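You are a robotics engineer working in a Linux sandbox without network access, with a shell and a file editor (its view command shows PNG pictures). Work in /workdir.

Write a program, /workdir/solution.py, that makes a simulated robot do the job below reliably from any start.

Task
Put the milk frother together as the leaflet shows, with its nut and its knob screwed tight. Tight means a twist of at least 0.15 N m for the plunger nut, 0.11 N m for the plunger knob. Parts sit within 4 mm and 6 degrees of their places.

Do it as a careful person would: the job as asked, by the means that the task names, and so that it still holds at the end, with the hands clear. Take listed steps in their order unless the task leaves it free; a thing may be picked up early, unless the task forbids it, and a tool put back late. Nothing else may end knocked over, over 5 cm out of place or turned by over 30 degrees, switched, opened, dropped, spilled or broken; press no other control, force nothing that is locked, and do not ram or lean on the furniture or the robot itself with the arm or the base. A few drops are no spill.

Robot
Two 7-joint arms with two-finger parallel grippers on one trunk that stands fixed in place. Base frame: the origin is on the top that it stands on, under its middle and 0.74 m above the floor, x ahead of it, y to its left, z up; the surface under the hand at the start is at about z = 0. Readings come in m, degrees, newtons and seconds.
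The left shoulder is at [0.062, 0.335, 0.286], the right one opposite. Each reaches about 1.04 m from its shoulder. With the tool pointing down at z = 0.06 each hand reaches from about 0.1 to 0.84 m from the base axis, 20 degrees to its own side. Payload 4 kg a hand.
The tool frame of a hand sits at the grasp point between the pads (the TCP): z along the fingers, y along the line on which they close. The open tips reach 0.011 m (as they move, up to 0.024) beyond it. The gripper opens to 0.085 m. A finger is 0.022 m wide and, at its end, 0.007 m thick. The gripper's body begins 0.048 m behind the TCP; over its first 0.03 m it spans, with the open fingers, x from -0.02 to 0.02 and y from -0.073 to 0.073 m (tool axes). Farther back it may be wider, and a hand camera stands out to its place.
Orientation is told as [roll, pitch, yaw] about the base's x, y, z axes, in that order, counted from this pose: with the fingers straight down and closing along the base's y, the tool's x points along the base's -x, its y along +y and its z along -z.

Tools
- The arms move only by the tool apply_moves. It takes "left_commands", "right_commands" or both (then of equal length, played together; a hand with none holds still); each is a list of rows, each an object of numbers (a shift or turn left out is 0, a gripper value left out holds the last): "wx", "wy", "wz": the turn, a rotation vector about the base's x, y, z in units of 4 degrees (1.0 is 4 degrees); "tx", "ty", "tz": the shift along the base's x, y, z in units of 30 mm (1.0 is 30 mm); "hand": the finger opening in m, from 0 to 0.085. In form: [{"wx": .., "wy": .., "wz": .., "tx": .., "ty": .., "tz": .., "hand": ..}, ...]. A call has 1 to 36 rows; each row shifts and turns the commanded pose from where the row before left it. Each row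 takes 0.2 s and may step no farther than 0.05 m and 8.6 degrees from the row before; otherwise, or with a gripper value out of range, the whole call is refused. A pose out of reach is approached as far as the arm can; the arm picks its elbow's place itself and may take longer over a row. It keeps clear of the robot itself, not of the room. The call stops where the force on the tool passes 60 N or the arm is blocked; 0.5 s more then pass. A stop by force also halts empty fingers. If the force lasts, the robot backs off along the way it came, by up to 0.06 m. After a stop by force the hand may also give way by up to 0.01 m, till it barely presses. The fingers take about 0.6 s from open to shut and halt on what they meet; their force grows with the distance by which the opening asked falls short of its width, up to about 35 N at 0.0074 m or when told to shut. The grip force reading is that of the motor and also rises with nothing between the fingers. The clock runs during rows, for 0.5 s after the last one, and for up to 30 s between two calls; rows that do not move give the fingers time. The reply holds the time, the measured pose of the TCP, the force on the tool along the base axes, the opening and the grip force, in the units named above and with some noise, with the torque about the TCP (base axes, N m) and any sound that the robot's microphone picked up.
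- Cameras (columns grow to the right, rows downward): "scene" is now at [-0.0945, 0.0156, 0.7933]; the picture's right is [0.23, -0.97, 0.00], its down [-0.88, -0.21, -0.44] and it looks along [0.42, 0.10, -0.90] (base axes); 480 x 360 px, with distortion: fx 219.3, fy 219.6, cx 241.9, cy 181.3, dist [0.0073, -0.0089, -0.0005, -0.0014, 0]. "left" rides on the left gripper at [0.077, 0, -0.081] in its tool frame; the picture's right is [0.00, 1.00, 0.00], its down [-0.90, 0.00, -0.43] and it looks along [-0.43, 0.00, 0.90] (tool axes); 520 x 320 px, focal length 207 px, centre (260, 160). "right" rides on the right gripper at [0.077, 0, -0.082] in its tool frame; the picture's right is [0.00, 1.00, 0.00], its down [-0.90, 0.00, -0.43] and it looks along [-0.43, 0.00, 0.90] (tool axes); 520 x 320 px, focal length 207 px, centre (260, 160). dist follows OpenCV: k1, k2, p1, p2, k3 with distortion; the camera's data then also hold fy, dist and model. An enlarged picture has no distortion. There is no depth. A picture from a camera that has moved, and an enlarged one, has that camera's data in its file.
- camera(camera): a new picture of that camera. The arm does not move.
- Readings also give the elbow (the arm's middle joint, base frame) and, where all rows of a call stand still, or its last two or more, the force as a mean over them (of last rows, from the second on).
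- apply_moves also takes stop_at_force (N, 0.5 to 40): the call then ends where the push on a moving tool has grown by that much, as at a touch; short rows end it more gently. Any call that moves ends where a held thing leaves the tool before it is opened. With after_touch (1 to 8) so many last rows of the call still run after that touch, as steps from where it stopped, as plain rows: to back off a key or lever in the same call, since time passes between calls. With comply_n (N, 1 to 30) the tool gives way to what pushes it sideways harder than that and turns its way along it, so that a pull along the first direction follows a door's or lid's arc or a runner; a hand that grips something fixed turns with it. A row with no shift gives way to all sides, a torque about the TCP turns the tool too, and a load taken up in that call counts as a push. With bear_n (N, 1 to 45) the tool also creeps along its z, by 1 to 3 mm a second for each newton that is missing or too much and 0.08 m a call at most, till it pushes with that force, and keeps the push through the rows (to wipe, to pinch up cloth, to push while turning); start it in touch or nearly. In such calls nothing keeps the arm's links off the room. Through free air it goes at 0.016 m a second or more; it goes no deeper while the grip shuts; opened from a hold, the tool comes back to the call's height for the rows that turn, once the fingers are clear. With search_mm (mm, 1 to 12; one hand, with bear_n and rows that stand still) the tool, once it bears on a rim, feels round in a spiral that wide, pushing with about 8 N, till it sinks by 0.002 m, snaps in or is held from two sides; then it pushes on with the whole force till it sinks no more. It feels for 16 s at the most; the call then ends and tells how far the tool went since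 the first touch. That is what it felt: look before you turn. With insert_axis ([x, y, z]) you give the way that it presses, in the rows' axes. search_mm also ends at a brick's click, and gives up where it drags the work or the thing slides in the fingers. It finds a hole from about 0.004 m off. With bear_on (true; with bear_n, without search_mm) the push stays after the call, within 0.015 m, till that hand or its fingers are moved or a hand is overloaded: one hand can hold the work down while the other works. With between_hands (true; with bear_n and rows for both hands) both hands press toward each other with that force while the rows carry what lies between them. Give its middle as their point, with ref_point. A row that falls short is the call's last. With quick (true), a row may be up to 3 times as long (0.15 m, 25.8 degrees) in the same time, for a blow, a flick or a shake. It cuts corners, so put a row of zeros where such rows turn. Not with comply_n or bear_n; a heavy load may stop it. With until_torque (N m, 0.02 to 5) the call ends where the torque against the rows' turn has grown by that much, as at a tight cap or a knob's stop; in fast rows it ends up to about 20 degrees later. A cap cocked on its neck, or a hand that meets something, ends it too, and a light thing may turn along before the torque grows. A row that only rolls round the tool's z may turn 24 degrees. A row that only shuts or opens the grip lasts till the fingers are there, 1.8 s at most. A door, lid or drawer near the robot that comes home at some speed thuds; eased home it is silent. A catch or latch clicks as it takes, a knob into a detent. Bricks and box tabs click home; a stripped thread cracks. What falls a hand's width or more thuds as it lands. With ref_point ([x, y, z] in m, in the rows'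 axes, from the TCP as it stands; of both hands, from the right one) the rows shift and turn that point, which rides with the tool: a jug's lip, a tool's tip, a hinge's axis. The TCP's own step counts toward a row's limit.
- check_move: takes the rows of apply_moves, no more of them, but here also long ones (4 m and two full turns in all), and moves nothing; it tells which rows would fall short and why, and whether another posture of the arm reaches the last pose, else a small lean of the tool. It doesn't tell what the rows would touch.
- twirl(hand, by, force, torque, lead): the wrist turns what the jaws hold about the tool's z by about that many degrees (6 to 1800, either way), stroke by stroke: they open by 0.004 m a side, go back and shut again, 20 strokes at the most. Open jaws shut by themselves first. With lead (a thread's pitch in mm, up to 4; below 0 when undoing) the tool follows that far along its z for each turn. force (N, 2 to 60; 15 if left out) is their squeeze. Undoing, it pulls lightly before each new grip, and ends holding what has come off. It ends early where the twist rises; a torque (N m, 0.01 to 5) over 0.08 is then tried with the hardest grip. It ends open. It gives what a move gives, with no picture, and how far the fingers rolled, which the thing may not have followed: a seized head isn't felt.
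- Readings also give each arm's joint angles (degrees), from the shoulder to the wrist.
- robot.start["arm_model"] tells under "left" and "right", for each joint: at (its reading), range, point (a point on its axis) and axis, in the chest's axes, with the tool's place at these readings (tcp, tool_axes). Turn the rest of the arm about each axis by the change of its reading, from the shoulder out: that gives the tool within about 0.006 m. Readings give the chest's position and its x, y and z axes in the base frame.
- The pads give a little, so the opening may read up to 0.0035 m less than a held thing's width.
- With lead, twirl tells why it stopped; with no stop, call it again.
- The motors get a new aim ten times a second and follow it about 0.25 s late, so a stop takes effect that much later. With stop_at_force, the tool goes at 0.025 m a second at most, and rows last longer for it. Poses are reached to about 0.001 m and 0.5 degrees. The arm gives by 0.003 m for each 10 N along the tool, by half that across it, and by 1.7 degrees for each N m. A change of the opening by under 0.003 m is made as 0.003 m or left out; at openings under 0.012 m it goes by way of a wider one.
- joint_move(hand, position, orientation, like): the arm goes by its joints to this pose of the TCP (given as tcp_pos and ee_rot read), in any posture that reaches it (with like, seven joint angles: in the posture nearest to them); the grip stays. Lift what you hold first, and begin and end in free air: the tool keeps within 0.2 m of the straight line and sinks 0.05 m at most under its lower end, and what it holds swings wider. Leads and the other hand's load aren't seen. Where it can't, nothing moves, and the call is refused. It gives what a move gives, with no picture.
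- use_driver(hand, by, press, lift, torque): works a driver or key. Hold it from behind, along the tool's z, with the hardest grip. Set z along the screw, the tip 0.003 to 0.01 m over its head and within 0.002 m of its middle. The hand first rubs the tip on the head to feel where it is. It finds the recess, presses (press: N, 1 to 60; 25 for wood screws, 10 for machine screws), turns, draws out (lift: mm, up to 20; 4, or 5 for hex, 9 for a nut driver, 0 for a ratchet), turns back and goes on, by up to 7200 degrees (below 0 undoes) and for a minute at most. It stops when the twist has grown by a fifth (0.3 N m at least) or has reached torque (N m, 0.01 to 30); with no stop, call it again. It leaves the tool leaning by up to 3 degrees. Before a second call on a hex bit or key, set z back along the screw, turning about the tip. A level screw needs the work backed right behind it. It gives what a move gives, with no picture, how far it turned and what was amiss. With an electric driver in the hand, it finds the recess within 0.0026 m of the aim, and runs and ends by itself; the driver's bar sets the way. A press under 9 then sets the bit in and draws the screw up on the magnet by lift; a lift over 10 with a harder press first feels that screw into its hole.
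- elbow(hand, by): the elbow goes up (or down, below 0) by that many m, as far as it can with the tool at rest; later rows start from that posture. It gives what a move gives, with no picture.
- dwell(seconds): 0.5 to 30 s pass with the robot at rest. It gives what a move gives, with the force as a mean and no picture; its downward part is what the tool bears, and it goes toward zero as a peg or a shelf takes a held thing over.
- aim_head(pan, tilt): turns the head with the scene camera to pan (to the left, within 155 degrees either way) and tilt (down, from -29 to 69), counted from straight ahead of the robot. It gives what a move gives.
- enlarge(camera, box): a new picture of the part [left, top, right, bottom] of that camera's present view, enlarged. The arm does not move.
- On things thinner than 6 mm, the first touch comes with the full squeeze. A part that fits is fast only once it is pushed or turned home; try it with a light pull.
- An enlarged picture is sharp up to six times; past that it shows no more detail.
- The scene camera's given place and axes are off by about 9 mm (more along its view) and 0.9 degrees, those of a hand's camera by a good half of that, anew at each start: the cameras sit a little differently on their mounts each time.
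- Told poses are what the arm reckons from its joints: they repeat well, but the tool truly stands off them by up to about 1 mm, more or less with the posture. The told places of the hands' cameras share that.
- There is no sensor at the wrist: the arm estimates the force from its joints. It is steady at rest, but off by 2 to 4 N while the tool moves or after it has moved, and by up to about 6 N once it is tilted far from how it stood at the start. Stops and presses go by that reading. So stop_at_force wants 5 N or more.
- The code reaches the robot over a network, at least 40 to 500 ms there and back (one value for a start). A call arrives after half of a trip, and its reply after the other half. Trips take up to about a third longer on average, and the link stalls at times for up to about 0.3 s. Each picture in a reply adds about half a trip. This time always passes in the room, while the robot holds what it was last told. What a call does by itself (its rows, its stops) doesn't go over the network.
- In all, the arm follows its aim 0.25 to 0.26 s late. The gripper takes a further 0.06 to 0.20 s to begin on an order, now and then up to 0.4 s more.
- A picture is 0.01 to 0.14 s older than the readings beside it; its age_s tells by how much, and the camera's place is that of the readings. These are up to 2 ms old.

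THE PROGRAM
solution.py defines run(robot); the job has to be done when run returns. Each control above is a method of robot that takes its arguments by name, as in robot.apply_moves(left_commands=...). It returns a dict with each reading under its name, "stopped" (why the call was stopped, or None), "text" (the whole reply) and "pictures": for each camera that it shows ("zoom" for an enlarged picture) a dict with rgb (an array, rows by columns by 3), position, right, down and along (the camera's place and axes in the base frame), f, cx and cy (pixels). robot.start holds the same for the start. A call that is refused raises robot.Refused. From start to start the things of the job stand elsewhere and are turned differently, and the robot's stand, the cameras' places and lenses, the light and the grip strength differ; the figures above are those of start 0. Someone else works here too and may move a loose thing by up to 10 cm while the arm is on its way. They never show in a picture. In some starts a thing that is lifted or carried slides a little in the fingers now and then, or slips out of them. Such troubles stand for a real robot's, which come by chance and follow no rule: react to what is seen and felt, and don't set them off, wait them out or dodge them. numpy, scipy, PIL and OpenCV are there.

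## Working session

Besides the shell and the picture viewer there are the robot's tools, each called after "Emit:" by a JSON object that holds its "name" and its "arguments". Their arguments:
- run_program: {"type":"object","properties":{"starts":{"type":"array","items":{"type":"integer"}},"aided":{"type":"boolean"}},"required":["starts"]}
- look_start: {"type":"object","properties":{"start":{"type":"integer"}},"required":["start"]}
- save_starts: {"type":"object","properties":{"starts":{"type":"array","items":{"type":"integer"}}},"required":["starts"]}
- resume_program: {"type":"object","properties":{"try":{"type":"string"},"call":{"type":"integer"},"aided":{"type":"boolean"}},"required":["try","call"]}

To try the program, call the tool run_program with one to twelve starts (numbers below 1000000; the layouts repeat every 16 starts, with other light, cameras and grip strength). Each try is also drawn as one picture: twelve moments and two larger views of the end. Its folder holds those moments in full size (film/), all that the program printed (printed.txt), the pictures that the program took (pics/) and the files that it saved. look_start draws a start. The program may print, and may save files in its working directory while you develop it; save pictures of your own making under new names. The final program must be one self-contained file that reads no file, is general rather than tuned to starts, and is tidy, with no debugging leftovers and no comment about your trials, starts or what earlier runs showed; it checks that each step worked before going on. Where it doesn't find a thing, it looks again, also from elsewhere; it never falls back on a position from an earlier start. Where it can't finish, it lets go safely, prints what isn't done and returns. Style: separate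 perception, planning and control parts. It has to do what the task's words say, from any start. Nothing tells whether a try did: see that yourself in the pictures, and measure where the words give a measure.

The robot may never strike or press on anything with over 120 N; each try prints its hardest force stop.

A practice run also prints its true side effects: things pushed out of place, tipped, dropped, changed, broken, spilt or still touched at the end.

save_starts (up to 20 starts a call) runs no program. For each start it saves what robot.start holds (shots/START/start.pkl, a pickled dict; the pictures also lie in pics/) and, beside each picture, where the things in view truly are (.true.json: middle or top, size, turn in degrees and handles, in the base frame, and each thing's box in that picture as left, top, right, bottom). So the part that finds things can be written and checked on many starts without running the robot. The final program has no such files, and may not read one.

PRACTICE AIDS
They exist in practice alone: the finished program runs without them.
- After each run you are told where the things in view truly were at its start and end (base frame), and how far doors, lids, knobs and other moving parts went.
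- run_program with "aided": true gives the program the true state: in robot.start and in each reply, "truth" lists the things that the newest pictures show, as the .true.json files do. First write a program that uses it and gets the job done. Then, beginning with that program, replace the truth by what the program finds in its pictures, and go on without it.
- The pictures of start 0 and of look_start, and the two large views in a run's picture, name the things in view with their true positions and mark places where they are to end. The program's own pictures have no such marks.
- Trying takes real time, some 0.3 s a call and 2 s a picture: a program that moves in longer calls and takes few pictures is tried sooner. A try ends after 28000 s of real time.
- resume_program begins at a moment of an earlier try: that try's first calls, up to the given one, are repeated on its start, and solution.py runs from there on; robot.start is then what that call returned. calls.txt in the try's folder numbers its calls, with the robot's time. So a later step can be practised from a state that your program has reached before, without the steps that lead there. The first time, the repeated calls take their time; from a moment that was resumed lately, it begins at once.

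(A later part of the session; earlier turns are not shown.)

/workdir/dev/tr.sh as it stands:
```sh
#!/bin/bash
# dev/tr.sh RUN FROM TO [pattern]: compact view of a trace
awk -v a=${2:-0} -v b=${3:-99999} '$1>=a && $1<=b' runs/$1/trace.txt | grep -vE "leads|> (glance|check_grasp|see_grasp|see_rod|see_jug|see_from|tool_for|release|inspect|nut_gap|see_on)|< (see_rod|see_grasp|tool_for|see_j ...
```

```bash
cd /workdir; for k in 65 68 73; do echo == $k; grep -n "truth frother jug" runs/031_start$k/trace.txt | sed -E 's/ +/ /g'; done; python dev/tight.py '031*'; grep -n "TROUBLE" runs/031_start73/trace.txt | sed -E 's/ +/ /g' | uniq -f3
```

```text
== 65
3: 1 1.0 * truth frother jug [0.237, 0.028, 0.063] -90.0 [0.078, 0.116, 0.105]
1105: 496 935.4 * truth frother jug [0.235, 0.025, 0.063] -95.0 [0.078, 0.116, 0.105]
1145: 520 987.4 * truth frother jug [0.232, 0.024, 0.063] -98.0 [0.078, 0.116, 0.105]
1170: 531 1011.7 * truth frother jug [0.231, 0.022, 0.063] -102.0 [0.078, 0.116, 0.105]
1200: 548 1037.3 * truth frother jug [0.23, 0.019, 0.062] -106.0 [0.078, 0.116, 0.105]
== 68
3: 1 1.2 * truth frother jug [0.329, 0.135, 0.063] -135.0 [0.078, 0.116, 0.105]
1125: 518 1136.9 * truth frother jug [0.329, 0.132, 0.063] -144.0 [0.078, 0.116, 0.105]
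== 73
3: 1 1.0 * truth frother jug [0.324, 0.115, 0.063] -133.0 [0.078, 0.116, 0.105]
121: 61 95.5 * truth frother jug [0.317, 0.144, 0.063] -134.0 [0.078, 0.116, 0.105]
951: 412 729.4 * truth frother jug [0.322, 0.141, 0.063] -132.0 [0.078, 0.116, 0.105]
1273: 525 927.0 * truth frother jug [0.321, 0.144, 0.063] -138.0 [0.078, 0.116, 0.105]
1292: 536 951.0 * truth frother jug [0.32, 0.146, 0.063] -145.0 [0.078, 0.116, 0.105]
1311: 546 973.1 * truth frother jug [0.32, 0.147, 0.063] -147.0 [0.078, 0.116, 0.105]
1329: 556 995.4 * truth frother jug [0.321, 0.146, 0.063] -161.0 [0.078, 0.116, 0.105]
1363: 578 1041.9 * truth frother jug [0.321, 0.145, 0.063] -167.0 [0.078, 0.116, 0.105]
1381: 589 1065.3 * truth frother jug [0.321, 0.144, 0.063] -172.0 [0.078, 0.116, 0.105]
031_start65 grip 33.4 nut rel 38 plunger 59 F 22 z -0.031  0/0 2/0 22/5 31/19 36/38 38/59 | knob rel 15 plunger 29 F 20 z 0.077  0/0 15/29
031_start68 grip 39.5 nut rel 39 plunger 58 F 23 z -0.031  0/0 4/-1 25/3 33/20 36/40 39/58 | knob rel 16 plunger 28 F 22 z 0.077  0/0 16/28
031_start73 grip 44.6 nut rel 37 plunger 57 F 22 z -0.031  0/0 3/0 21/8 32/21 35/41 37/57 | knob rel 14 plunger 31 F 22 z 0.077  0/0 14/31
031_start74 grip 41.0 
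031_start76 grip 25.8 
031_start77 grip 43.3 
83: 46 68.4 TROUBLE joint_move was refused: it found no way there; nothing moved
853: 384 689.5 TROUBLE the plunger with its sieves did not go down into the jug
```

```bash
cd /workdir && W=210 dev/tr.sh 031_start73 36 62 | cut -c1-200; echo; W=210 dev/tr.sh 031_start73 366 460
```

```text
 36 56.1  grip right 0.026 | at [413.6 173.4 309.9] tilt 179.7 open 0.0264 grip 0.1 F [-1.3 -1.7 -1.3] Tz -0.07 q [54 46 -2 36 2 98 125]
 38 58.0  go right [413.9 172.9 241] tilt 180.0 | at [413.6 172.3 241.4] tilt 179.6 open 0.0264 grip 0.1 F [-0.4 -1 -1] Tz -0.02 q [54 46 -3 50 3 84 124]
 39 58.0 lying plunger [410 170.5 10] tilt 0.0 score 0.76 truth centre [0.409, 0.17, 0.085] yaw -9.0
 39 58.0 < approach -> (right, Plan(right 1 [55 45 0 38 -0 97 125])) cpu 1.0
 39 58.0 > take right plunger [410 170.5 10] tilt 0.0 array(3, 4, 4)
 42 62.3  go right [410 170.5 171] tilt 180.0 | at [409.9 169.5 171.7] tilt 179.6 open 0.0264 grip 0.1 F [-1.7 0 0.1] Tz 0.01 q [54 48 -2 59 2 74 124]
 43 64.2  touch right 0.003 -> False | at [410.4 170.8 155.4] tilt 179.8 open 0.0264 grip 0.0 F [-1.2 0.3 0] Tz 0.24 q [54 48 -2 61 2 71 124]
 44 65.4  grip right 0 | at [410.4 170.7 155.4] tilt 179.8 open 0.0056 grip 41.5 F [-1.5 -0.1 -0.1] Tz 0.15 q [54 48 -2 61 2 71 124]
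 45 68.4 * truth plunger [0.409, 0.171, 0.24] -8.0 [0.066, 0.066, 0.15]
 45 68.4  go right [410 170.5 310] tilt 180.0 | at [409.5 171 310.1] tilt 179.9 open 0.0056 grip 41.9 F [-1.5 -1.6 -1.6] Tz 0.02 q [54 45 -3 38 2 97 124]
 46 68.4 held plunger [409 171.6 165.6] tilt 0.1 in tool [0.5 0.3 144.5] tilt 179.8 moved [0.1 1 0.9] score 0.63 truth centre [0.409, 0.171, 0.24] yaw -8.0
 46 68.4 start topple it Plan(right 85 [35 17 0 118 82 -37 -54])
 46 68.4 TROUBLE joint_move was refused: it found no way there; nothing moved
 46 68.4 TROUBLE joint_move was refused: it found no way there; nothing moved
 46 68.4 > let_go
 47 70.7  go right [409.5 171 310.1] tilt 179.9 | at [409.5 170.9 310.2] tilt 179.9 open 0.0056 grip 41.7 F [-1.5 -1.5 -1.6] Tz 0.02 q [54 45 -3 38 2 97 124]
 47 70.7 > set_down
 47 70.7 start put the plunger down Plan(right 1 [66 47 0 35 -0 98 134])
 48 72.3 * truth plunger [0.309, 0.236, 0.24] 11.0 [0.066, 0.066, 0.15]
 48 72.3  swing right [310.2 235.4 310] tilt 179.8 | at [309.8 235.9 310] tilt 179.6 open 0.0056 grip 41.8 F [-0.5 -1.7 -1.4] Tz 0.05 q [65 47 -3 35 2 98 132]
 49 73.8 * truth plunger [0.31, 0.235, 0.124] 11.0 [0.066, 0.066, 0.15]
 49 73.8  go right [310.2 235.4 194.5] tilt 179.8 | at [310.5 234.9 194.1] tilt 179.8 open 0.0056 grip 42.0 F [-1.2 0.7 -1] Tz 0.11 q [65 48 -2 55 2 78 133]
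 50 76.1 * truth plunger [0.31, 0.235, 0.092] 11.0 [0.066, 0.066, 0.15]
 50 76.1  touch right 0.005 -> False | at [310.7 235.2 162.7] tilt 179.8 open 0.0056 grip 41.9 F [-1.2 0.4 -0.1] Tz 0.04 q [65 49 -3 58 2 73 133]
 51 78.5 * truth plunger [0.31, 0.236, 0.085] 10.0 [0.066, 0.066, 0.15]
 51 78.5 ! stopped: row 9 force | z 0.1554 F [-1.0, -0.3, 1.0] []
 51 78.5  touch right [310.2 235.4 148.5] tilt 179.8 -> True | at [310.6 235.6 155.4] tilt 179.9 open 0.0056 grip 41.8 F [-1 -0.3 1] Tz 0.1 q [65 49 -3 58 2 72 132]
 52 79.5  grip right 0.0176 | at [310.6 235.6 155.2] tilt 179.9 open 0.0179 grip 0.0 F [-1.1 -0.4 0.7] Tz 0.09 q [65 49 -3 58 2 72 132]
 53 80.9  go right [310.5 235.6 240.2] tilt 179.9 | at [310.5 235.3 240.5] tilt 179.9 open 0.0179 grip 0.0 F [-0.5 0.5 0.7] Tz -0.01 q [65 46 -4 48 3 85 132]
 53 80.9 < rest left array(34, 4) -> Plan(left 3 [80 -19 97 91 18 86 -44]) cpu 0.2
 53 80.9 start rest Plan(left 3 [80 -19 97 91 18 86 -44])
 54 82.0  go left [355 536.5 360] tilt 180.0 | at [355 536.5 360.1] tilt 179.9 open 0.0852 grip 0.2 F [-0.6 0 0.2] Tz -0.01 q [80 -19 97 91 18 87 -44]
 54 82.0  swing left [355 536.5 360] tilt 180.0 | at [355 536.5 360.1] tilt 179.9 open 0.0852 grip 0.2 F [-0.6 0 0.2] Tz -0.01 q [80 -19 97 91 18 87 -44]
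 54 82.0 < rest right array(34, 4) -> Plan(right 2 [30 6 0 90 -0 84 150]) cpu 0.2
 54 82.0 start rest Plan(right 2 [30 6 0 90 -0 84 150])
 55 84.8  swing right [371.9 -150 360] tilt 180.0 | at [371.7 -150.3 360.3] tilt 179.9 open 0.0179 grip 0.0 F [-0.7 0 0.2] Tz -0.01 q [29 6 -1 90 0 84 150]
 55 84.8 > fit plunger .
 55 84.8 > pick plunger (left, right)
 55 84.8 > approach plunger (left, right)
 55 84.8 start reach the plunger Plan(right 3 [66 47 0 34 -0 99 99])
 56 89.5  swing right [309.7 236 310] tilt 180.0 | at [310.1 236 309.6] tilt 180.0 open 0.0179 grip 0.1 F [-1.5 -0.2 -0.7] Tz 0.19 q [66 47 -1 34 1 98 99]
 57 90.4  grip right 0.026 | at [310.2 235.9 309.8] tilt 179.9 open 0.0260 grip 0.0 F [-1.5 -0.2 -0.6] Tz 0.19 q [66 47 -1 35 1 98 99]
 59 92.2  go right [309.7 236 241] tilt 180.0 | at [308.9 236.1 241.3] tilt 179.9 open 0.0260 grip 0.1 F [-0.3 0.6 -1] Tz 0.04 q [66 47 -2 48 1 86 98]
 60 92.2 lying plunger [310.3 235.9 10] tilt 0.0 score 0.70 truth centre [0.31, 0.236, 0.085] yaw 10.0
 60 92.2 < approach -> (right, Plan(right 1 [66 47 0 34 -0 99 99])) cpu 2.6
 60 92.2 > take right plunger [310.3 235.9 10] tilt 0.0 array(3, 4, 4)
 61 95.5 * truth frother jug [0.317, 0.144, 0.063] -134.0 [0.078, 0.116, 0.105]
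 61 95.5  go right [310.3 235.9 171] tilt 180.0 | at [310.4 236 171.2] tilt 179.9 open 0.0260 grip 0.2 F [-1 -0.2 -0.6] Tz 0.07 q [66 49 -1 57 1 75 99]
 62 97.5  touch right 0.003 -> False | at [310.6 236 155.7] tilt 179.9 open 0.0260 grip 0.1 F [-1 0.4 0.6] Tz 0.13 q [66 50 -1 58 1 73 99]

 366 661.5  go left [460.3 317.1 240] tilt 122.0 | at [460.4 317 240.2] tilt 122.1 open 0.0360 grip 0.0 F [2 0.9 1] Tz -0.24 q [-29 40 -1 91 -41 93 -36]
 366 661.5 < attempt -> True cpu 12.4
 366 661.5 > attempt put the plunger back into the jug .
 366 661.5 > fit plunger with its sieves .
 366 661.5 > pick plunger with its sieves (left)
 366 661.5 > approach plunger with its sieves (left)
 366 661.5 < rest right array(612, 4) -> Plan(right 4 [30 6 0 90 -0 84 150]) cpu 0.2
 366 661.5 start make room Plan(right 4 [30 6 0 90 -0 84 150])
 367 666.0  swing right [371.9 -150 360] tilt 180.0 | at [371.4 -150.6 360.4] tilt 179.9 open 0.0120 grip 0.2 F [-0.2 0 -2] Tz -0.16 q [27 6 -4 90 0 84 150]
 367 666.0 start reach the plunger with its sieves Plan(left 3 [20 13 0 91 -0 76 10])
 368 669.1  swing left [438.6 194.3 310] tilt 180.0 | at [438.3 193.8 309.9] tilt 179.8 open 0.0360 grip 0.0 F [-1.4 1.2 -0.4] Tz -0.06 q [19 13 -1 91 0 76 10]
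 369 670.1  grip left 0.026 | at [438.3 193.8 309.8] tilt 179.8 open 0.0260 grip 0.1 F [-1.4 1.2 -0.3] Tz -0.06 q [19 13 -1 91 0 76 10]
 371 671.9  go left [438.6 194.3 241] tilt 180.0 | at [438.9 195 241.1] tilt 179.5 open 0.0260 grip 0.1 F [0 -1.3 1.1] Tz -0.04 q [18 17 -1 99 0 64 11]
 372 671.9 lying plunger with its sieves [439.3 196.9 10] tilt 0.0 score 0.67 
 372 671.9 < approach -> (left, Plan(left 1 [19 13 0 91 -0 76 11])) cpu 1.8
 372 671.9 > take left plunger with its sieves [439.3 196.9 10] tilt 0.0 array(3, 4, 4)
 373 674.6  go left [439.3 196.9 171] tilt 180.0 | at [439.3 197.1 171.1] tilt 179.7 open 0.0260 grip 0.0 F [-0.4 0.3 2.3] Tz 0.05 q [18 22 -1 107 0 51 11]
 374 676.5  touch left 0.003 -> False | at [439.7 197 156.1] tilt 179.9 open 0.0260 grip 0.0 F [-0.4 -0.9 2.5] Tz -0.13 q [19 23 -1 108 1 49 10]
 375 677.7  grip left 0 | at [439.7 197 155.9] tilt 179.9 open 0.0056 grip 42.0 F [-0.5 -0.8 2.5] Tz -0.13 q [19 23 -1 108 1 49 10]
 376 680.7 * truth plunger [0.44, 0.197, 0.239] -48.0 [0.066, 0.066, 0.15]
 376 680.7 * truth coarse sieve [0.44, 0.197, 0.174] 157.0 [0.068, 0.068, 0.011]
 376 680.7 * truth fine sieve [0.44, 0.197, 0.196] 101.0 [0.068, 0.068, 0.011]
 376 680.7 * truth sieve spacer [0.44, 0.197, 0.185] -109.0 [0.018, 0.018, 0.011]
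 376 680.7 * truth plunger nut [0.44, 0.197, 0.208] -52.0 [0.026, 0.026, 0.014]
 376 680.7  go left [439.3 196.9 310] tilt 180.0 | at [438.4 196.9 310.5] tilt 179.8 open 0.0056 grip 42.3 F [-0.2 -0.1 -1.4] Tz -0.09 q [18 13 -1 91 0 76 10]
 377 680.7 held plunger with its sieves [438.6 196.9 164] tilt 0.1 in tool [0.2 0.5 146.5] tilt 179.9 moved [0.2 -0 -0.6] score 0.68 
 377 680.7 > into_jug left
 377 680.7 > go_to_jug plunger with its sieves
 377 680.7 start fit the plunger with its sieves Plan(left 1 [17 -4 0 109 0 75 28])
 378 683.0 * truth plunger [0.325, 0.249, 0.244] -62.0 [0.066, 0.066, 0.15]
 378 683.0 * truth coarse sieve [0.325, 0.249, 0.179] 143.0 [0.068, 0.068, 0.011]
 378 683.0 * truth fine sieve [0.325, 0.249, 0.201] 87.0 [0.068, 0.068, 0.011]
 378 683.0 * truth sieve spacer [0.325, 0.249, 0.19] -124.0 [0.018, 0.018, 0.011]
 378 683.0 * truth plunger nut [0.325, 0.249, 0.213] -66.0 [0.026, 0.026, 0.014]
 378 683.0  swing left [323.8 249.5 315.2] tilt 179.9 | at [323.7 249.6 315.4] tilt 179.9 open 0.0056 grip 42.5 F [-0.3 -0.3 0.1] Tz -0.01 q [15 -4 -2 109 0 75 28]
 379 683.0 rim [303.8 157.3 115] share 0.60 mount [0 0 -0] truth centre [0.318, 0.145, 0.063] yaw -134.0
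 380 683.0 held plunger with its sieves [323.8 249.2 168.6] tilt 0.1 in tool [0.4 0.5 146.8] tilt 179.9 moved [0.1 -0.2 -0.3] score 0.65 
 381 685.8 * truth plunger [0.305, 0.157, 0.207] -62.0 [0.066, 0.066, 0.15]
 381 685.8 * truth coarse sieve [0.305, 0.157, 0.141] 142.0 [0.068, 0.068, 0.011]
 381 685.8 * truth fine sieve [0.305, 0.158, 0.163] 86.0 [0.068, 0.068, 0.011]
 381 685.8 * truth sieve spacer [0.305, 0.158, 0.152] -124.0 [0.018, 0.018, 0.011]
 381 685.8 * truth plunger nut [0.305, 0.157, 0.175] -67.0 [0.026, 0.026, 0.014]
 383 687.8  go left [303.9 157.6 277.8] tilt 179.9 | at [303.7 157.2 276.9] tilt 179.9 open 0.0056 grip 42.3 F [-0.8 -1.3 0.2] Tz 0.07 q [23 2 -12 111 0 68 9]
 384 689.5 * truth plunger [0.305, 0.156, 0.186] -62.0 [0.066, 0.066, 0.15]
 384 689.5 * truth coarse sieve [0.306, 0.155, 0.121] 142.0 [0.068, 0.068, 0.011]
 384 689.5 * truth fine sieve [0.305, 0.156, 0.142] 86.0 [0.068, 0.068, 0.011]
 384 689.5 * truth sieve spacer [0.305, 0.156, 0.132] -124.0 [0.018, 0.018, 0.011]
 384 689.5 * truth plunger nut [0.305, 0.155, 0.155] -67.0 [0.026, 0.026, 0.014]
 384 689.5 ! stopped: row 6 force | z 0.2570 F [-1.5, 0.1, 0.4] []
 384 689.5  touch left 0.005 -> True | at [303.6 156.7 257] tilt 179.8 open 0.0056 grip 42.0 F [-1.5 0.1 0.4] Tz -0.04 q [24 3 -12 114 1 64 8]
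 384 689.5 TROUBLE the plunger with its sieves did not go down into the jug
 384 689.5 TROUBLE the plunger with its sieves did not go down into the jug
 384 689.5 > let_go
 385 690.7 * truth plunger [0.305, 0.156, 0.239] -62.0 [0.066, 0.066, 0.15]
 385 690.7 * truth coarse sieve [0.306, 0.155, 0.174] 142.0 [0.068, 0.068, 0.011]
 385 690.7 * truth fine sieve [0.305, 0.156, 0.196] 87.0 [0.068, 0.068, 0.011]
 385 690.7 * truth sieve spacer [0.305, 0.156, 0.185] -124.0 [0.018, 0.018, 0.011]
 385 690.7 * truth plunger nut [0.305, 0.156, 0.208] -66.0 [0.026, 0.026, 0.014]
 385 690.7  go left [303.6 156.7 310] tilt 179.8 | at [303.4 157.4 310.2] tilt 179.9 open 0.0056 grip 42.5 F [0.4 -0.5 -0.4] Tz -0.23 q [23 -0 -12 106 0 74 9]
 385 690.7 > set_down
 385 690.7 start put the plunger with its sieves down Plan(left 1 [8 10 0 94 0 75 22])
 386 692.5 * truth plunger [0.439, 0.279, 0.238] -47.0 [0.066, 0.066, 0.15]
 386 692.5 * truth coarse sieve [0.44, 0.278, 0.173] 157.0 [0.068, 0.068, 0.011]
 386 692.5 * truth fine sieve [0.439, 0.279, 0.195] 101.0 [0.068, 0.068, 0.011]
 386 692.5 * truth sieve spacer [0.439, 0.278, 0.184] -109.0 [0.018, 0.018, 0.011]
 386 692.5 * truth plunger nut [0.44, 0.278, 0.207] -52.0 [0.026, 0.026, 0.014]
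 386 692.5  swing left [437 278.7 310] tilt 179.9 | at [437.4 279.2 309.6] tilt 179.7 open 0.0056 grip 42.2 F [-0.4 0.7 -0.5] Tz -0.05 q [8 11 0 94 0 75 22]
 387 694.1 * truth plunger [0.439, 0.278, 0.126] -47.0 [0.066, 0.066, 0.15]
 387 694.1 * truth coarse sieve [0.44, 0.277, 0.061] 157.0 [0.068, 0.068, 0.011]
 387 694.1 * truth fine sieve [0.439, 0.278, 0.082] 101.0 [0.068, 0.068, 0.011]
 387 694.1 * truth sieve spacer [0.439, 0.277, 0.071] -109.0 [0.018, 0.018, 0.011]
 387 694.1 * truth plunger nut [0.439, 0.277, 0.095] -52.0 [0.026, 0.026, 0.014]
 387 694.1  go left [437 278.7 196.8] tilt 179.9 | at [436.6 278.5 197.1] tilt 179.6 open 0.0056 grip 41.9 F [-0.2 0.3 -1.4] Tz -0.04 q [8 17 0 108 0 54 22]
 388 696.3 * truth plunger [0.439, 0.278, 0.094] -47.0 [0.066, 0.066, 0.15]
 388 696.3 * truth coarse sieve [0.44, 0.278, 0.028] 157.0 [0.068, 0.068, 0.011]
 388 696.3 * truth fine sieve [0.439, 0.278, 0.05] 101.0 [0.068, 0.068, 0.011]
 388 696.3 * truth sieve spacer [0.439, 0.278, 0.039] -109.0 [0.018, 0.018, 0.011]
 388 696.3 * truth plunger nut [0.439, 0.278, 0.063] -52.0 [0.026, 0.026, 0.014]
 388 696.3  touch left 0.005 -> False | at [437.3 278.3 164.6] tilt 179.5 open 0.0056 grip 42.0 F [-1.7 0.4 1.1] Tz 0.0 q [8 20 0 111 0 49 21]
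 389 698.9 * truth plunger [0.439, 0.277, 0.085] -47.0 [0.066, 0.066, 0.15]
 389 698.9 * truth coarse sieve [0.439, 0.277, 0.02] 157.0 [0.068, 0.068, 0.011]
 389 698.9 * truth fine sieve [0.438, 0.278, 0.042] 102.0 [0.068, 0.068, 0.011]
 389 698.9 * truth sieve spacer [0.438, 0.277, 0.031] -109.0 [0.018, 0.018, 0.011]
 389 698.9 * truth plunger nut [0.439, 0.277, 0.054] -51.0 [0.026, 0.026, 0.014]
 389 698.9 ! stopped: row 10 force | z 0.1563 F [-1.6, -1.0, 1.4] []
 389 698.9  touch left [437 278.7 150.8] tilt 179.9 -> True | at [437.9 278.2 156.3] tilt 179.7 open 0.0056 grip 42.0 F [-1.6 -1 1.4] Tz 0.04 q [7 21 -0 112 -0 48 22]
 390 699.9  grip left 0.0176 | at [437.8 278.3 156.2] tilt 179.7 open 0.0179 grip 0.1 F [-1.5 -0.8 0.7] Tz 0.03 q [7 21 -0 112 -0 48 22]
 391 701.3  go left [438.1 278.6 241.2] tilt 179.7 | at [437.8 278.7 241.4] tilt 179.7 open 0.0179 grip 0.0 F [0.4 0.1 -0.4] Tz -0.11 q [7 14 -0 103 -0 63 22]
 391 701.3 < rest left array(34, 4) -> Plan(left 1 [-15 8 0 99 -0 73 15]) cpu 0.2
 391 701.3 start rest Plan(left 1 [-15 8 0 99 -0 73 15])
 392 703.2  swing left [407.8 423.2 300] tilt 180.0 | at [407.7 423.8 300.4] tilt 179.9 open 0.0179 grip 0.0 F [-0.4 1.1 0.2] Tz -0.06 q [-15 8 1 99 -0 73 16]
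 392 703.2 < rest right array(34, 4) -> Plan(right 0 [30 6 0 90 -0 84 150]) cpu 0.1
 392 703.2 start rest Plan(right 0 [30 6 0 90 -0 84 150])
 393 704.3  go right [371.9 -150 360] tilt 180.0 | at [371.3 -149.8 360.3] tilt 179.9 open 0.0120 grip 0.1 F [0 -0.2 -2] Tz -0.17 q [27 7 -4 90 0 84 150]
 393 704.3  swing right [371.9 -150 360] tilt 180.0 | at [371.3 -149.8 360.3] tilt 179.9 open 0.0120 grip 0.1 F [0 -0.2 -2] Tz -0.17 q [27 7 -4 90 0 84 150]
 393 704.3 > fit plunger with its sieves .
 393 704.3 > pick plunger with its sieves (left, right)
 393 704.3 > approach plunger with its sieves (left, right)
 393 704.3 start reach the plunger with its sieves Plan(left 1 [8 10 0 94 -0 75 22])
 394 706.9  swing left [437 278.5 310] tilt 180.0 | at [437.4 277.9 309.9] tilt 179.9 open 0.0179 grip 0.0 F [-1.9 0.5 -0.5] Tz -0.07 q [6 10 -2 94 0 75 22]
 395 707.9  grip left 0.026 | at [437.2 278.3 309.8] tilt 179.9 open 0.0260 grip 0.0 F [-1.7 0.7 -0.2] Tz -0.09 q [6 10 -2 94 0 75 22]
 397 709.7  go left [437 278.5 241] tilt 180.0 | at [436.7 278.5 241.2] tilt 179.9 open 0.0260 grip 0.0 F [0.2 -0.2 2.1] Tz 0.11 q [6 14 -2 103 0 63 22]
 398 709.7 lying plunger with its sieves [437.6 277.1 10] tilt 0.0 score 0.69 
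 398 709.7 < approach -> (left, Plan(left 1 [8 11 0 94 -0 75 22])) cpu 2.0
 398 709.7 > take left plunger with its sieves [437.6 277.1 10] tilt 0.0 array(3, 4, 4)
 401 714.6  go left [437.6 277.1 171] tilt 180.0 | at [437.9 276.7 171.1] tilt 180.0 open 0.0260 grip 0.0 F [-0.4 0.3 -0.7] Tz -0.02 q [6 20 -2 110 1 50 21]
< truncated lines 157-172 >
....0 [0.018, 0.018, 0.011]
 406 722.9 * truth plunger nut [0.325, 0.248, 0.213] -66.0 [0.026, 0.026, 0.014]
 406 722.9  swing left [324.7 249.3 315] tilt 180.0 | at [324.1 248.8 314.6] tilt 179.9 open 0.0056 grip 42.4 F [1.1 0.3 0.4] Tz -0.04 q [9 -4 -7 108 -0 75 28]
 407 722.9 rim [303.6 156.8 115] share 0.53 mount [-0 -0 0] truth centre [0.318, 0.145, 0.063] yaw -133.0
 408 722.9 held plunger with its sieves [324.8 248.4 168.8] tilt 0.1 in tool [0.8 -0.5 145.8] tilt 180.0 moved [1 0.7 -0.1] score 0.64 
 409 725.7 * truth plunger [0.304, 0.156, 0.206] -62.0 [0.066, 0.066, 0.15]
 409 725.7 * truth coarse sieve [0.304, 0.156, 0.14] 142.0 [0.068, 0.068, 0.011]
 409 725.7 * truth fine sieve [0.304, 0.157, 0.162] 86.0 [0.068, 0.068, 0.011]
 409 725.7 * truth sieve spacer [0.304, 0.157, 0.151] -124.0 [0.018, 0.018, 0.011]
 409 725.7 * truth plunger nut [0.304, 0.156, 0.175] -67.0 [0.026, 0.026, 0.014]
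 411 727.6  go left [302.7 157 276.8] tilt 180.0 | at [303.2 156.7 277.3] tilt 179.9 open 0.0056 grip 42.1 F [-1.4 0.2 -0.9] Tz 0.0 q [18 2 -17 111 0 68 9]
 412 729.4 * truth frother jug [0.322, 0.141, 0.063] -132.0 [0.078, 0.116, 0.105]
 412 729.4 * truth plunger [0.306, 0.154, 0.186] -62.0 [0.066, 0.066, 0.15]
 412 729.4 * truth coarse sieve [0.309, 0.152, 0.121] 143.0 [0.068, 0.068, 0.011]
 412 729.4 * truth fine sieve [0.308, 0.153, 0.142] 87.0 [0.068, 0.068, 0.011]
 412 729.4 * truth sieve spacer [0.308, 0.153, 0.131] -123.0 [0.018, 0.018, 0.011]
 412 729.4 * truth plunger nut [0.308, 0.153, 0.155] -66.0 [0.026, 0.026, 0.014]
 412 729.4 ! stopped: row 6 force | z 0.2569 F [-0.7, 0.9, -1.4] []
 412 729.4  touch left 0.005 -> True | at [302.7 157 256.9] tilt 179.6 open 0.0052 grip 42.1 F [-0.7 0.9 -1.4] Tz -0.02 q [19 3 -18 114 1 64 8]
 412 729.4 TROUBLE the plunger with its sieves did not go down into the jug
 412 729.4 TROUBLE the plunger with its sieves did not go down into the jug
 412 729.4 > let_go
 413 730.6 * truth plunger [0.306, 0.154, 0.239] -62.0 [0.066, 0.066, 0.15]
 413 730.6 * truth coarse sieve [0.309, 0.152, 0.174] 143.0 [0.068, 0.068, 0.011]
 413 730.6 * truth fine sieve [0.308, 0.153, 0.196] 87.0 [0.068, 0.068, 0.011]
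 413 730.6 * truth sieve spacer [0.308, 0.153, 0.185] -123.0 [0.018, 0.018, 0.011]
 413 730.6 * truth plunger nut [0.308, 0.153, 0.208] -66.0 [0.026, 0.026, 0.014]
 413 730.6  go left [302.7 157 310] tilt 179.6 | at [302.7 156.9 310.1] tilt 179.6 open 0.0052 grip 42.2 F [-0.4 -0.9 -1.6] Tz -0.14 q [18 -0 -17 106 0 74 9]
 413 730.6 > set_down
 413 730.6 start put the plunger with its sieves down Plan(left 1 [8 10 0 94 -0 75 22])
 414 732.4 * truth plunger [0.44, 0.277, 0.238] -47.0 [0.066, 0.066, 0.15]
 414 732.4 * truth coarse sieve [0.443, 0.275, 0.173] 158.0 [0.068, 0.068, 0.011]
 414 732.4 * truth fine sieve [0.441, 0.276, 0.195] 102.0 [0.068, 0.068, 0.011]
 414 732.4 * truth sieve spacer [0.442, 0.276, 0.184] -108.0 [0.018, 0.018, 0.011]
 414 732.4 * truth plunger nut [0.441, 0.276, 0.207] -51.0 [0.026, 0.026, 0.014]
 414 732.4  swing left [436.1 278.4 310] tilt 180.0 | at [436.2 278.8 309.4] tilt 179.9 open 0.0052 grip 42.7 F [-0.3 -0.5 -0.1] Tz 0.04 q [8 10 0 94 -0 75 22]
 415 734.0 * truth plunger [0.439, 0.276, 0.125] -47.0 [0.066, 0.066, 0.15]
 415 734.0 * truth coarse sieve [0.442, 0.274, 0.06] 158.0 [0.068, 0.068, 0.011]
 415 734.0 * truth fine sieve [0.441, 0.275, 0.082] 102.0 [0.068, 0.068, 0.011]
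 415 734.0 * truth sieve spacer [0.441, 0.275, 0.071] -109.0 [0.018, 0.018, 0.011]
 415 734.0 * truth plunger nut [0.441, 0.275, 0.094] -51.0 [0.026, 0.026, 0.014]
 415 734.0  go left [436.1 278.4 195.8] tilt 180.0 | at [435.5 277.8 196.2] tilt 179.9 open 0.0052 grip 42.0 F [0.9 -0.1 -1] Tz 0.1 q [7 17 -0 108 0 55 22]
 416 736.2 * truth plunger [0.441, 0.277, 0.093] -47.0 [0.066, 0.066, 0.15]
 416 736.2 * truth coarse sieve [0.445, 0.275, 0.027] 158.0 [0.068, 0.068, 0.011]
 416 736.2 * truth fine sieve [0.443, 0.276, 0.049] 102.0 [0.068, 0.068, 0.011]
 416 736.2 * truth sieve spacer [0.444, 0.276, 0.038] -108.0 [0.018, 0.018, 0.011]
 416 736.2 * truth plunger nut [0.443, 0.276, 0.062] -51.0 [0.026, 0.026, 0.014]
 416 736.2  touch left 0.005 -> False | at [436.8 278.6 163.9] tilt 179.6 open 0.0052 grip 41.8 F [-0.2 0.4 -0.2] Tz 0.02 q [8 20 -0 112 0 48 21]
 417 738.5 * truth plunger [0.441, 0.277, 0.086] -46.0 [0.066, 0.066, 0.15]
 417 738.5 * truth coarse sieve [0.443, 0.276, 0.021] 158.0 [0.068, 0.068, 0.011]
 417 738.5 * truth fine sieve [0.442, 0.277, 0.043] 102.0 [0.068, 0.068, 0.011]
 417 738.5 * truth sieve spacer [0.443, 0.276, 0.032] -108.0 [0.018, 0.018, 0.011]
 417 738.5 * truth plunger nut [0.442, 0.277, 0.055] -51.0 [0.026, 0.026, 0.014]
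 417 738.5 ! stopped: row 9 force | z 0.1574 F [-1.8, -0.5, 0.6] []
 417 738.5  touch left [436.1 278.4 149.8] tilt 180.0 -> True | at [436.8 278.6 157.4] tilt 179.7 open 0.0052 grip 42.1 F [-1.8 -0.5 0.6] Tz 0.09 q [8 21 -0 112 0 47 21]
 418 739.4 * truth plunger [0.443, 0.275, 0.085] -46.0 [0.066, 0.066, 0.15]
 418 739.4 * truth coarse sieve [0.443, 0.275, 0.019] 158.0 [0.068, 0.068, 0.011]
 418 739.4 * truth fine sieve [0.442, 0.276, 0.041] 103.0 [0.068, 0.068, 0.011]
 418 739.4 * truth sieve spacer [0.442, 0.276, 0.03] -108.0 [0.018, 0.018, 0.011]
 418 739.4 * truth plunger nut [0.443, 0.275, 0.054] -50.0 [0.026, 0.026, 0.014]
 418 739.4  grip left 0.0172 | at [436.8 278.6 157.3] tilt 179.8 open 0.0168 grip 0.2 F [-1.3 -1 0.8] Tz 0.01 q [7 21 -0 112 0 48 22]
 419 740.8  go left [437.1 278.6 242.3] tilt 179.8 | at [436.7 278.5 242.7] tilt 179.9 open 0.0168 grip 0.0 F [-0.4 -1 -0.8] Tz -0.11 q [7 14 -1 103 0 63 22]
 419 740.8 < rest left array(34, 4) -> Plan(left 1 [-15 8 0 99 -0 73 15]) cpu 0.1
 419 740.8 start rest Plan(left 1 [-15 8 0 99 -0 73 15])
 420 742.7  swing left [407.8 423.2 300] tilt 180.0 | at [407.9 423 300.2] tilt 180.0 open 0.0168 grip 0.1 F [0.7 -2.3 -1] Tz 0.03 q [-15 8 0 99 -0 73 15]
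 420 742.7 < rest right array(34, 4) -> Plan(right 0 [30 6 0 90 -0 84 150]) cpu 0.1
 420 742.7 start rest Plan(right 0 [30 6 0 90 -0 84 150])
 421 743.8  go right [371.9 -150 360] tilt 180.0 | at [371.3 -149.8 360.3] tilt 179.9 open 0.0120 grip 0.1 F [0.1 -0.1 -2] Tz -0.15 q [27 7 -4 90 0 84 150]
 421 743.8  swing right [371.9 -150 360] tilt 180.0 | at [371.3 -149.8 360.3] tilt 179.9 open 0.0120 grip 0.1 F [0.1 -0.1 -2] Tz -0.15 q [27 7 -4 90 0 84 150]
 421 743.8 > fit plunger with its sieves .
 421 743.8 > pick plunger with its sieves (left, right)
 421 743.8 > approach plunger with its sieves (left, right)
 421 743.8 start reach the plunger with its sieves Plan(left 1 [8 10 0 94 -0 75 37])
 422 746.7  swing left [437 278.5 310] tilt 180.0 | at [437.4 278.1 309.8] tilt 179.8 open 0.0168 grip 0.1 F [0.2 -0.5 -0.1] Tz -0.12 q [7 10 -1 94 0 75 37]
 423 747.6  grip left 0.026 | at [436.8 278.2 309.6] tilt 179.8 open 0.0260 grip 0.1 F [-0.6 -0.1 0] Tz 0.02 q [7 10 -1 94 0 75 37]
 425 749.5  go left [437 278.5 241] tilt 180.0 | at [437 278.9 241.1] tilt 179.7 open 0.0260 grip 0.1 F [-0.9 1.1 0.6] Tz -0.02 q [6 14 -1 103 0 63 37]
 426 749.5 lying plunger with its sieves [441.6 275.4 10] tilt 0.0 score 0.70 
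 426 749.5 < approach -> (left, Plan(left 1 [8 11 0 93 -0 75 37])) cpu 2.1
 426 749.5 > take left plunger with its sieves [441.6 275.4 10] tilt 0.0 array(3, 4, 4)
 429 754.4  go left [441.6 275.4 171] tilt 180.0 | at [441.5 274.9 170.8] tilt 179.9 open 0.0260 grip 0.1 F [0.6 0.7 0.3] Tz -0.01 q [7 20 -1 110 0 50 36]
 430 756.2  touch left 0.003 -> False | at [440.7 276 155.6] tilt 179.8 open 0.0260 grip 0.2 F [0.3 0.1 1.4] Tz 0.05 q [7 21 -1 111 1 47 36]
 431 757.4  grip left 0 | at [440.6 275.9 155.4] tilt 179.9 open 0.0056 grip 41.6 F [0.2 0 1.5] Tz 0.05 q [7 21 -1 111 1 47 36]
 432 760.4 * truth plunger [0.443, 0.274, 0.24] -46.0 [0.066, 0.066, 0.15]
 432 760.4 * truth coarse sieve [0.443, 0.274, 0.175] 158.0 [0.068, 0.068, 0.011]
 432 760.4 * truth fine sieve [0.443, 0.275, 0.197] 102.0 [0.068, 0.068, 0.011]
 432 760.4 * truth sieve spacer [0.443, 0.275, 0.186] -108.0 [0.018, 0.018, 0.011]
 432 760.4 * truth plunger nut [0.443, 0.274, 0.209] -50.0 [0.026, 0.026, 0.014]
 432 760.4  go left [441.6 275.4 310] tilt 180.0 | at [441.5 275 310.7] tilt 179.8 open 0.0056 grip 41.6 F [-0.5 -0.5 -1.3] Tz -0.11 q [7 11 -2 93 0 76 36]
 433 760.4 held plunger with its sieves [442 274.1 165.5] tilt 0.1 in tool [1.2 0.8 145.2] tilt 179.9 moved [-0.7 -0.6 0.2] score 0.68 
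 433 760.4 > into_jug left
 433 760.4 > go_to_jug plunger with its sieves
 433 760.4 start fit the plunger with its sieves Plan(left 1 [17 -0 0 105 0 75 43])
 434 762.4 * truth plunger [0.349, 0.238, 0.245] -61.0 [0.066, 0.066, 0.15]
 434 762.4 * truth coarse sieve [0.349, 0.238, 0.179] 143.0 [0.068, 0.068, 0.011]
 434 762.4 * truth fine sieve [0.348, 0.238, 0.201] 87.0 [0.068, 0.068, 0.011]
 434 762.4 * truth sieve spacer [0.348, 0.238, 0.19] -123.0 [0.018, 0.018, 0.011]
 434 762.4 * truth plunger nut [0.349, 0.238, 0.214] -66.0 [0.026, 0.026, 0.014]
 434 762.4  swing left [347.7 239.6 315.2] tilt 179.9 | at [347.6 239.1 315.1] tilt 179.9 open 0.0056 grip 41.7 F [1 1.2 -0.4] Tz 0.03 q [11 0 -7 105 0 75 43]
 435 762.4 rim [306.6 153.2 115] share 0.59 mount [0 0 -0] truth centre [0.322, 0.141, 0.063] yaw -132.0
 436 762.4 held plunger with its sieves [347.6 238 169.4] tilt 0.1 in tool [1.2 0.6 145.7] tilt 179.9 moved [0.2 0.1 -0.5] score 0.69 
 437 765.3 * truth plunger [0.307, 0.154, 0.207] -61.0 [0.066, 0.066, 0.15]
 437 765.3 * truth coarse sieve [0.307, 0.154, 0.141] 143.0 [0.068, 0.068, 0.011]
 437 765.3 * truth fine sieve [0.307, 0.154, 0.163] 87.0 [0.068, 0.068, 0.011]
 437 765.3 * truth sieve spacer [0.307, 0.154, 0.152] -123.0 [0.018, 0.018, 0.011]
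 437 765.3 * truth plunger nut [0.307, 0.154, 0.175] -66.0 [0.026, 0.026, 0.014]
 438 766.2 * truth plunger [0.308, 0.153, 0.206] -61.0 [0.066, 0.066, 0.15]
 439 767.2  go left [306.4 154.2 276.7] tilt 179.9 | at [306.2 153.8 277] tilt 179.5 open 0.0056 grip 42.3 F [0.2 -0.5 0.3] Tz -0.01 q [20 2 -16 110 1 67 23]
 440 772.4 * truth plunger [0.307, 0.153, 0.096] -61.0 [0.066, 0.066, 0.15]
 440 772.4 * truth coarse sieve [0.307, 0.153, 0.03] 143.0 [0.068, 0.068, 0.011]
 440 772.4 * truth fine sieve [0.307, 0.153, 0.052] 87.0 [0.068, 0.068, 0.011]
 440 772.4 * truth sieve spacer [0.307, 0.153, 0.041] -123.0 [0.018, 0.018, 0.011]
 440 772.4 * truth plunger nut [0.307, 0.153, 0.065] -66.0 [0.026, 0.026, 0.014]
 440 772.4  touch left 0.005 -> False | at [306.2 154.1 166.5] tilt 179.9 open 0.0056 grip 41.9 F [0.5 0.8 1] Tz 0.05 q [26 12 -11 124 3 45 21]
 441 774.7 * truth plunger [0.307, 0.153, 0.089] -61.0 [0.066, 0.066, 0.15]
 441 774.7 * truth coarse sieve [0.307, 0.153, 0.024] 143.0 [0.068, 0.068, 0.011]
 441 774.7 * truth fine sieve [0.307, 0.153, 0.045] 87.0 [0.068, 0.068, 0.011]
 441 774.7 * truth sieve spacer [0.307, 0.153, 0.034] -123.0 [0.018, 0.018, 0.011]
 441 774.7 * truth plunger nut [0.307, 0.153, 0.058] -66.0 [0.026, 0.026, 0.014]
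 441 774.7 ! stopped: row 8 force | z 0.1595 F [-0.2, -0.1, 2.5] []
 441 774.7  touch left [306.4 154.2 153.7] tilt 179.9 -> True | at [306.2 154.1 159.5] tilt 179.9 open 0.0056 grip 42.1 F [-0.2 -0.1 2.5] Tz 0.09 q [26 12 -11 124 4 44 21]
 442 775.8  grip left 0.0176 | at [306.2 154.1 159.4] tilt 179.9 open 0.0179 grip 0.1 F [0.2 -0.4 2.2] Tz 0.1 q [26 12 -11 124 4 44 21]
 443 777.8  go left [323.8 203.2 274.1] tilt 179.9 | at [324.1 203.2 274.9] tilt 180.0 open 0.0179 grip 0.0 F [-0.5 0 -1] Tz -0.17 q [19 1 -7 112 0 67 35]
 443 777.8 > in_place left plunger with its sieves
 444 777.8 standing rod end [306.3 152.4 14] moved [-0.3 -0.8 0] score 0.82 truth centre [0.307, 0.153, 0.089] yaw -61.0
 444 777.8 < in_place -> True cpu 0.1
 444 777.8 < attempt -> True cpu 12.2
 444 777.8 > attempt put the lid on .
 444 777.8 > fit lid .
 444 777.8 > pick lid (left, right)
 444 777.8 > approach lid (left, right)
 444 777.8 < rest left array(612, 4) -> Plan(left 1 [10 8 0 99 -0 73 50]) cpu 0.2
 444 777.8 start make room Plan(left 1 [10 8 0 99 -0 73 50])
 445 780.7  swing left [414.6 267.5 300] tilt 180.0 | at [414.5 267.8 299.6] tilt 179.9 open 0.0179 grip 0.1 F [-1.2 -0.9 -0.4] Tz -0.04 q [10 8 0 99 0 73 50]
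 445 780.7 start reach the lid Plan(right 2 [61 16 0 100 -0 64 149])
 446 783.0  swing right [255 20 240] tilt 180.0 | at [254.9 20.4 239.5] tilt 179.7 open 0.0120 grip 0.2 F [0.3 -1.4 0.2] Tz 0.09 q [61 17 -0 100 0 64 149]
 447 784.4  grip right 0.044 | at [255 20.3 239.5] tilt 179.7 open 0.0439 grip 0.1 F [0.2 -1.4 0.1] Tz 0.09 q [61 17 -0 100 0 64 149]
 449 786.2  go right [255 20 134.5] tilt 180.0 | at [254.9 19.7 134.6] tilt 179.9 open 0.0439 grip 0.1 F [-1.3 -1 0.6] Tz -0.01 q [61 25 0 110 -0 45 150]
 450 786.2 lying lid [251.8 17.3 10] tilt 0.0 score 0.69 truth centre [0.252, 0.017, 0.024] yaw -135.0
 450 786.2 < approach -> (right, Plan(right 1 [61 16 0 101 -0 63 134])) cpu 2.3
 450 786.2 > take right lid [251.8 17.3 10] tilt 0.0 array(3, 4, 4)
 453 791.4  go right [251.8 17.3 64.5] tilt 180.0 | at [251.6 17.9 64.7] tilt 179.9 open 0.0439 grip 0.0 F [-1.2 -1 -0.4] Tz 0.12 q [63 33 3 115 -3 32 137]
 454 793.4  touch right 0.003 -> False | at [251.8 17.6 49.5] tilt 179.6 open 0.0439 grip 0.0 F [-0.5 -0.8 1.1] Tz 0.16 q [62 35 2 115 -3 30 138]
 455 794.6  grip right 0 | at [251.8 17.6 49.5] tilt 179.6 open 0.0231 grip 43.9 F [-0.5 -0.7 1.1] Tz 0.15 q [62 35 2 115 -3 30 138]
 456 798.2 * truth frother lid [0.251, 0.017, 0.214] -136.0 [0.082, 0.082, 0.027]
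 456 798.2  go right [251.8 17.3 240] tilt 180.0 | at [252 16.5 240.2] tilt 180.0 open 0.0231 grip 43.4 F [-0.8 -0.2 -1.9] Tz 0.04 q [63 16 3 101 -1 63 135]
 457 798.2 held lid [252.1 17.1 201] tilt 0.4 in tool [-0.3 0.6 39.2] tilt 179.6 moved [-0.2 0.9 0.3] score 0.58 truth centre [0.251, 0.017, 0.214] yaw -136.0
 457 798.2 > onto_rod right
 457 798.2 > start_on_rod right
 457 798.2 > go_to_jug lid
 457 798.2 < rest left array(901, 4) -> Plan(left 1 [-15 8 0 99 -0 73 75]) cpu 0.2
 457 798.2 start make room Plan(left 1 [-15 8 0 99 -0 73 75])
 458 801.2  swing left [407.8 423.2 300] tilt 180.0 | at [407.9 423.3 299.8] tilt 180.0 open 0.0179 grip 0.1 F [0 -0.6 0.1] Tz -0.04 q [-13 8 2 99 -0 73 76]
 458 801.2 start fit the lid Plan(right 2 [58 29 0 73 -0 77 108])
 459 803.4 * truth frother lid [0.331, 0.106, 0.247] -165.0 [0.082, 0.082, 0.027]
 459 803.4  swing right [331.1 105.5 273.8] tilt 179.6 | at [331.1 105.6 273.3] tilt 179.6 open 0.0231 grip 43.9 F [-2.2 -1.5 -0.6] Tz -0.11 q [57 30 -1 73 0 78 107]
 460 803.4 standing lid [305.9 150.4 107] moved [-0.7 -2.8 -0] score 0.40 truth centre [0.33, 0.106, 0.247] yaw -165.0
 460 803.4 standing lid [305.8 150.3 107] moved [-0.8 -3.4 0] score 0.38 truth centre [0.33, 0.106, 0.247] yaw -165.0
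 460 803.4 standing lid [350.2 110.5 107] moved [-3.4 3.8 0] score 0.18 truth centre [0.33, 0.106, 0.247] yaw -165.0
 460 803.4 rim [307.7 154.3 115] share 1.00 mount [0 -0 0] truth centre [0.322, 0.141, 0.063] yaw -132.0
```

```bash
cd /workdir && ls runs/031_start73; cat dev/moved.py | head -30; for r in runs/02[6-9]* runs/03*; do [ -f $r/trace.txt ] && echo $r $(grep "truth frother jug" $r/trace.txt | sed -E 's/ +/ /g' | awk '{print $2 ":" $7 $8 $10}' | tr -d '[' | tr '\n' ' ' | cut -c1-330); done
```

```text
calls.txt
film
film.png
fits0.jpg
fits1.jpg
fits2.jpg
fits3.jpg
fits4.jpg
pics
printed.txt
solution.py
trace.txt
"""jumps of things in aided traces that are not in the hand"""
import re,sys,glob,numpy as np
for f in sorted(sum((glob.glob(f'/workdir/runs/{p}/trace.txt') for p in sys.argv[1:]),[])):
    P={};last='';step=''
    for l in open(f):
        if '> attempt' in l: step=l.split('attempt')[1].strip(' .\n')
        m=re.search(r'\* truth (.*?) \[(.*?)\] (\S+)',l)
        if m:
            n=m.group(1); p=np.array(eval(m.group(2)))
            if n in P and 0.03<np.linalg.norm((p-P[n])[:2]) and abs(p[2]-P[n][2])<0.013 and (p[2]<0.03 or n=='frother jug' or (n=='plunger' and p[2]<.095)):
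                print(f.split('/')[-2],l.split()[0],n,P[n],p,'|',step,'|',last[:90])
            P[n]=p
        elif ' . ' in l[:40]: last=re.sub(' +',' ',l[12:]).strip()
runs/027_start3 1.2:0.308,0.12,43.0
runs/027_start4 1.2:0.329,0.135,-135.0
runs/028_start32 1.0:0.329,0.206,-135.0 1016.2:0.329,0.203,-140.0
runs/028_start33 1.0:0.237,0.028,-90.0 1126.0:0.236,0.027,-94.0
runs/028_start34 1.1:0.304,0.152,-150.0 988.5:0.305,0.155,-159.0
runs/028_start36 1.1:0.329,0.135,-135.0
runs/028_start37 1.0:0.329,0.135,-135.0
runs/028_start38 1.2:0.271,0.176,-77.0 1204.4:0.268,0.176,-85.0
runs/028_start39 1.0:0.223,0.015,-70.0 847.2:0.223,0.014,-72.0 939.4:0.226,0.011,-75.0 1057.3:0.227,0.009,-78.0
runs/028_start41 1.3:0.324,0.115,-133.0
runs/029_start32 1.0:0.329,0.206,-135.0
runs/029_start35 1.4:0.308,0.12,43.0 859.7:0.31,0.123,39.0 883.9:0.312,0.125,36.0 908.1:0.315,0.126,31.0 936.2:0.316,0.128,29.0
runs/029_start36 1.1:0.329,0.135,-135.0 1140.9:0.33,0.135,-138.0 1168.8:0.33,0.136,-141.0 1197.0:0.33,0.136,-143.0 1228.0:0.331,0.136,-148.0
runs/029_start37 1.0:0.329,0.135,-135.0 868.9:0.326,0.135,-139.0 892.8:0.324,0.135,-142.0 922.2:0.322,0.137,-146.0
runs/029_start40 1.3:0.329,0.135,-135.0
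runs/029_start41 1.3:0.324,0.115,-133.0
runs/029_start42 1.2:0.303,0.175,85.0
runs/029_start43 1.0:0.258,0.206,23.0 738.9:0.259,0.211,16.0 785.4:0.26,0.213,13.0 808.6:0.26,0.216,8.0 878.4:0.265,0.22,-2.0 932.0:0.268,0.222,-9.0
runs/029_start44 1.0:0.336,0.129,-135.0 951.5:0.336,0.131,-140.0 976.7:0.336,0.131,-142.0 1001.4:0.337,0.13,-148.0
runs/029_start45 1.4:0.287,0.178,-90.0
runs/029_start46 1.2:0.32,0.142,169.0 803.4:0.319,0.144,166.0 827.6:0.319,0.146,162.0 852.7:0.319,0.148,160.0 877.0:0.319,0.151,155.0 901.7:0.319,0.153,151.0 925.7:0.32,0.158,138.0
runs/029_start47 1.2:0.329,0.135,-135.0 1034.2:0.327,0.134,-138.0 1200.7:0.322,0.136,-144.0 1229.1:0.321,0.137,-146.0 1258.7:0.32,0.139,-150.0
runs/030_start46 1.2:0.32,0.142,169.0 765.7:0.321,0.143,166.0 815.4:0.321,0.144,164.0 840.3:0.321,0.147,159.0 865.0:0.321,0.148,156.0 910.6:0.322,0.153,146.0 967.7:0.322,0.154,144.0
runs/030_start49 1.1:0.237,0.028,-90.0 926.1:0.236,0.026,-93.0 1053.5:0.234,0.023,-97.0 1078.7:0.233,0.02,-101.0
runs/030_start51 1.3:0.308,0.12,43.0 859.8:0.309,0.123,40.0 984.4:0.312,0.126,34.0 1043.4:0.314,0.129,30.0
runs/030_start52 1.1:0.329,0.135,-135.0
runs/031_start65 1.0:0.237,0.028,-90.0 935.4:0.235,0.025,-95.0 987.4:0.232,0.024,-98.0 1011.7:0.231,0.022,-102.0 1037.3:0.23,0.019,-106.0
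runs/031_start68 1.2:0.329,0.135,-135.0 1136.9:0.329,0.132,-144.0
runs/031_start73 1.0:0.324,0.115,-133.0 95.5:0.317,0.144,-134.0 729.4:0.322,0.141,-132.0 927.0:0.321,0.144,-138.0 951.0:0.32,0.146,-145.0 973.1:0.32,0.147,-147.0 995.4:0.321,0.146,-161.0 1041.9:0.321,0.145,-167.0 1065.3:0.321,0.144,-172.0
runs/031_start74 1.1:0.303,0.175,85.0
runs/031_start76 1.1:0.336,0.129,-135.0
runs/031_start77 1.5:0.287,0.178,-90.0
```

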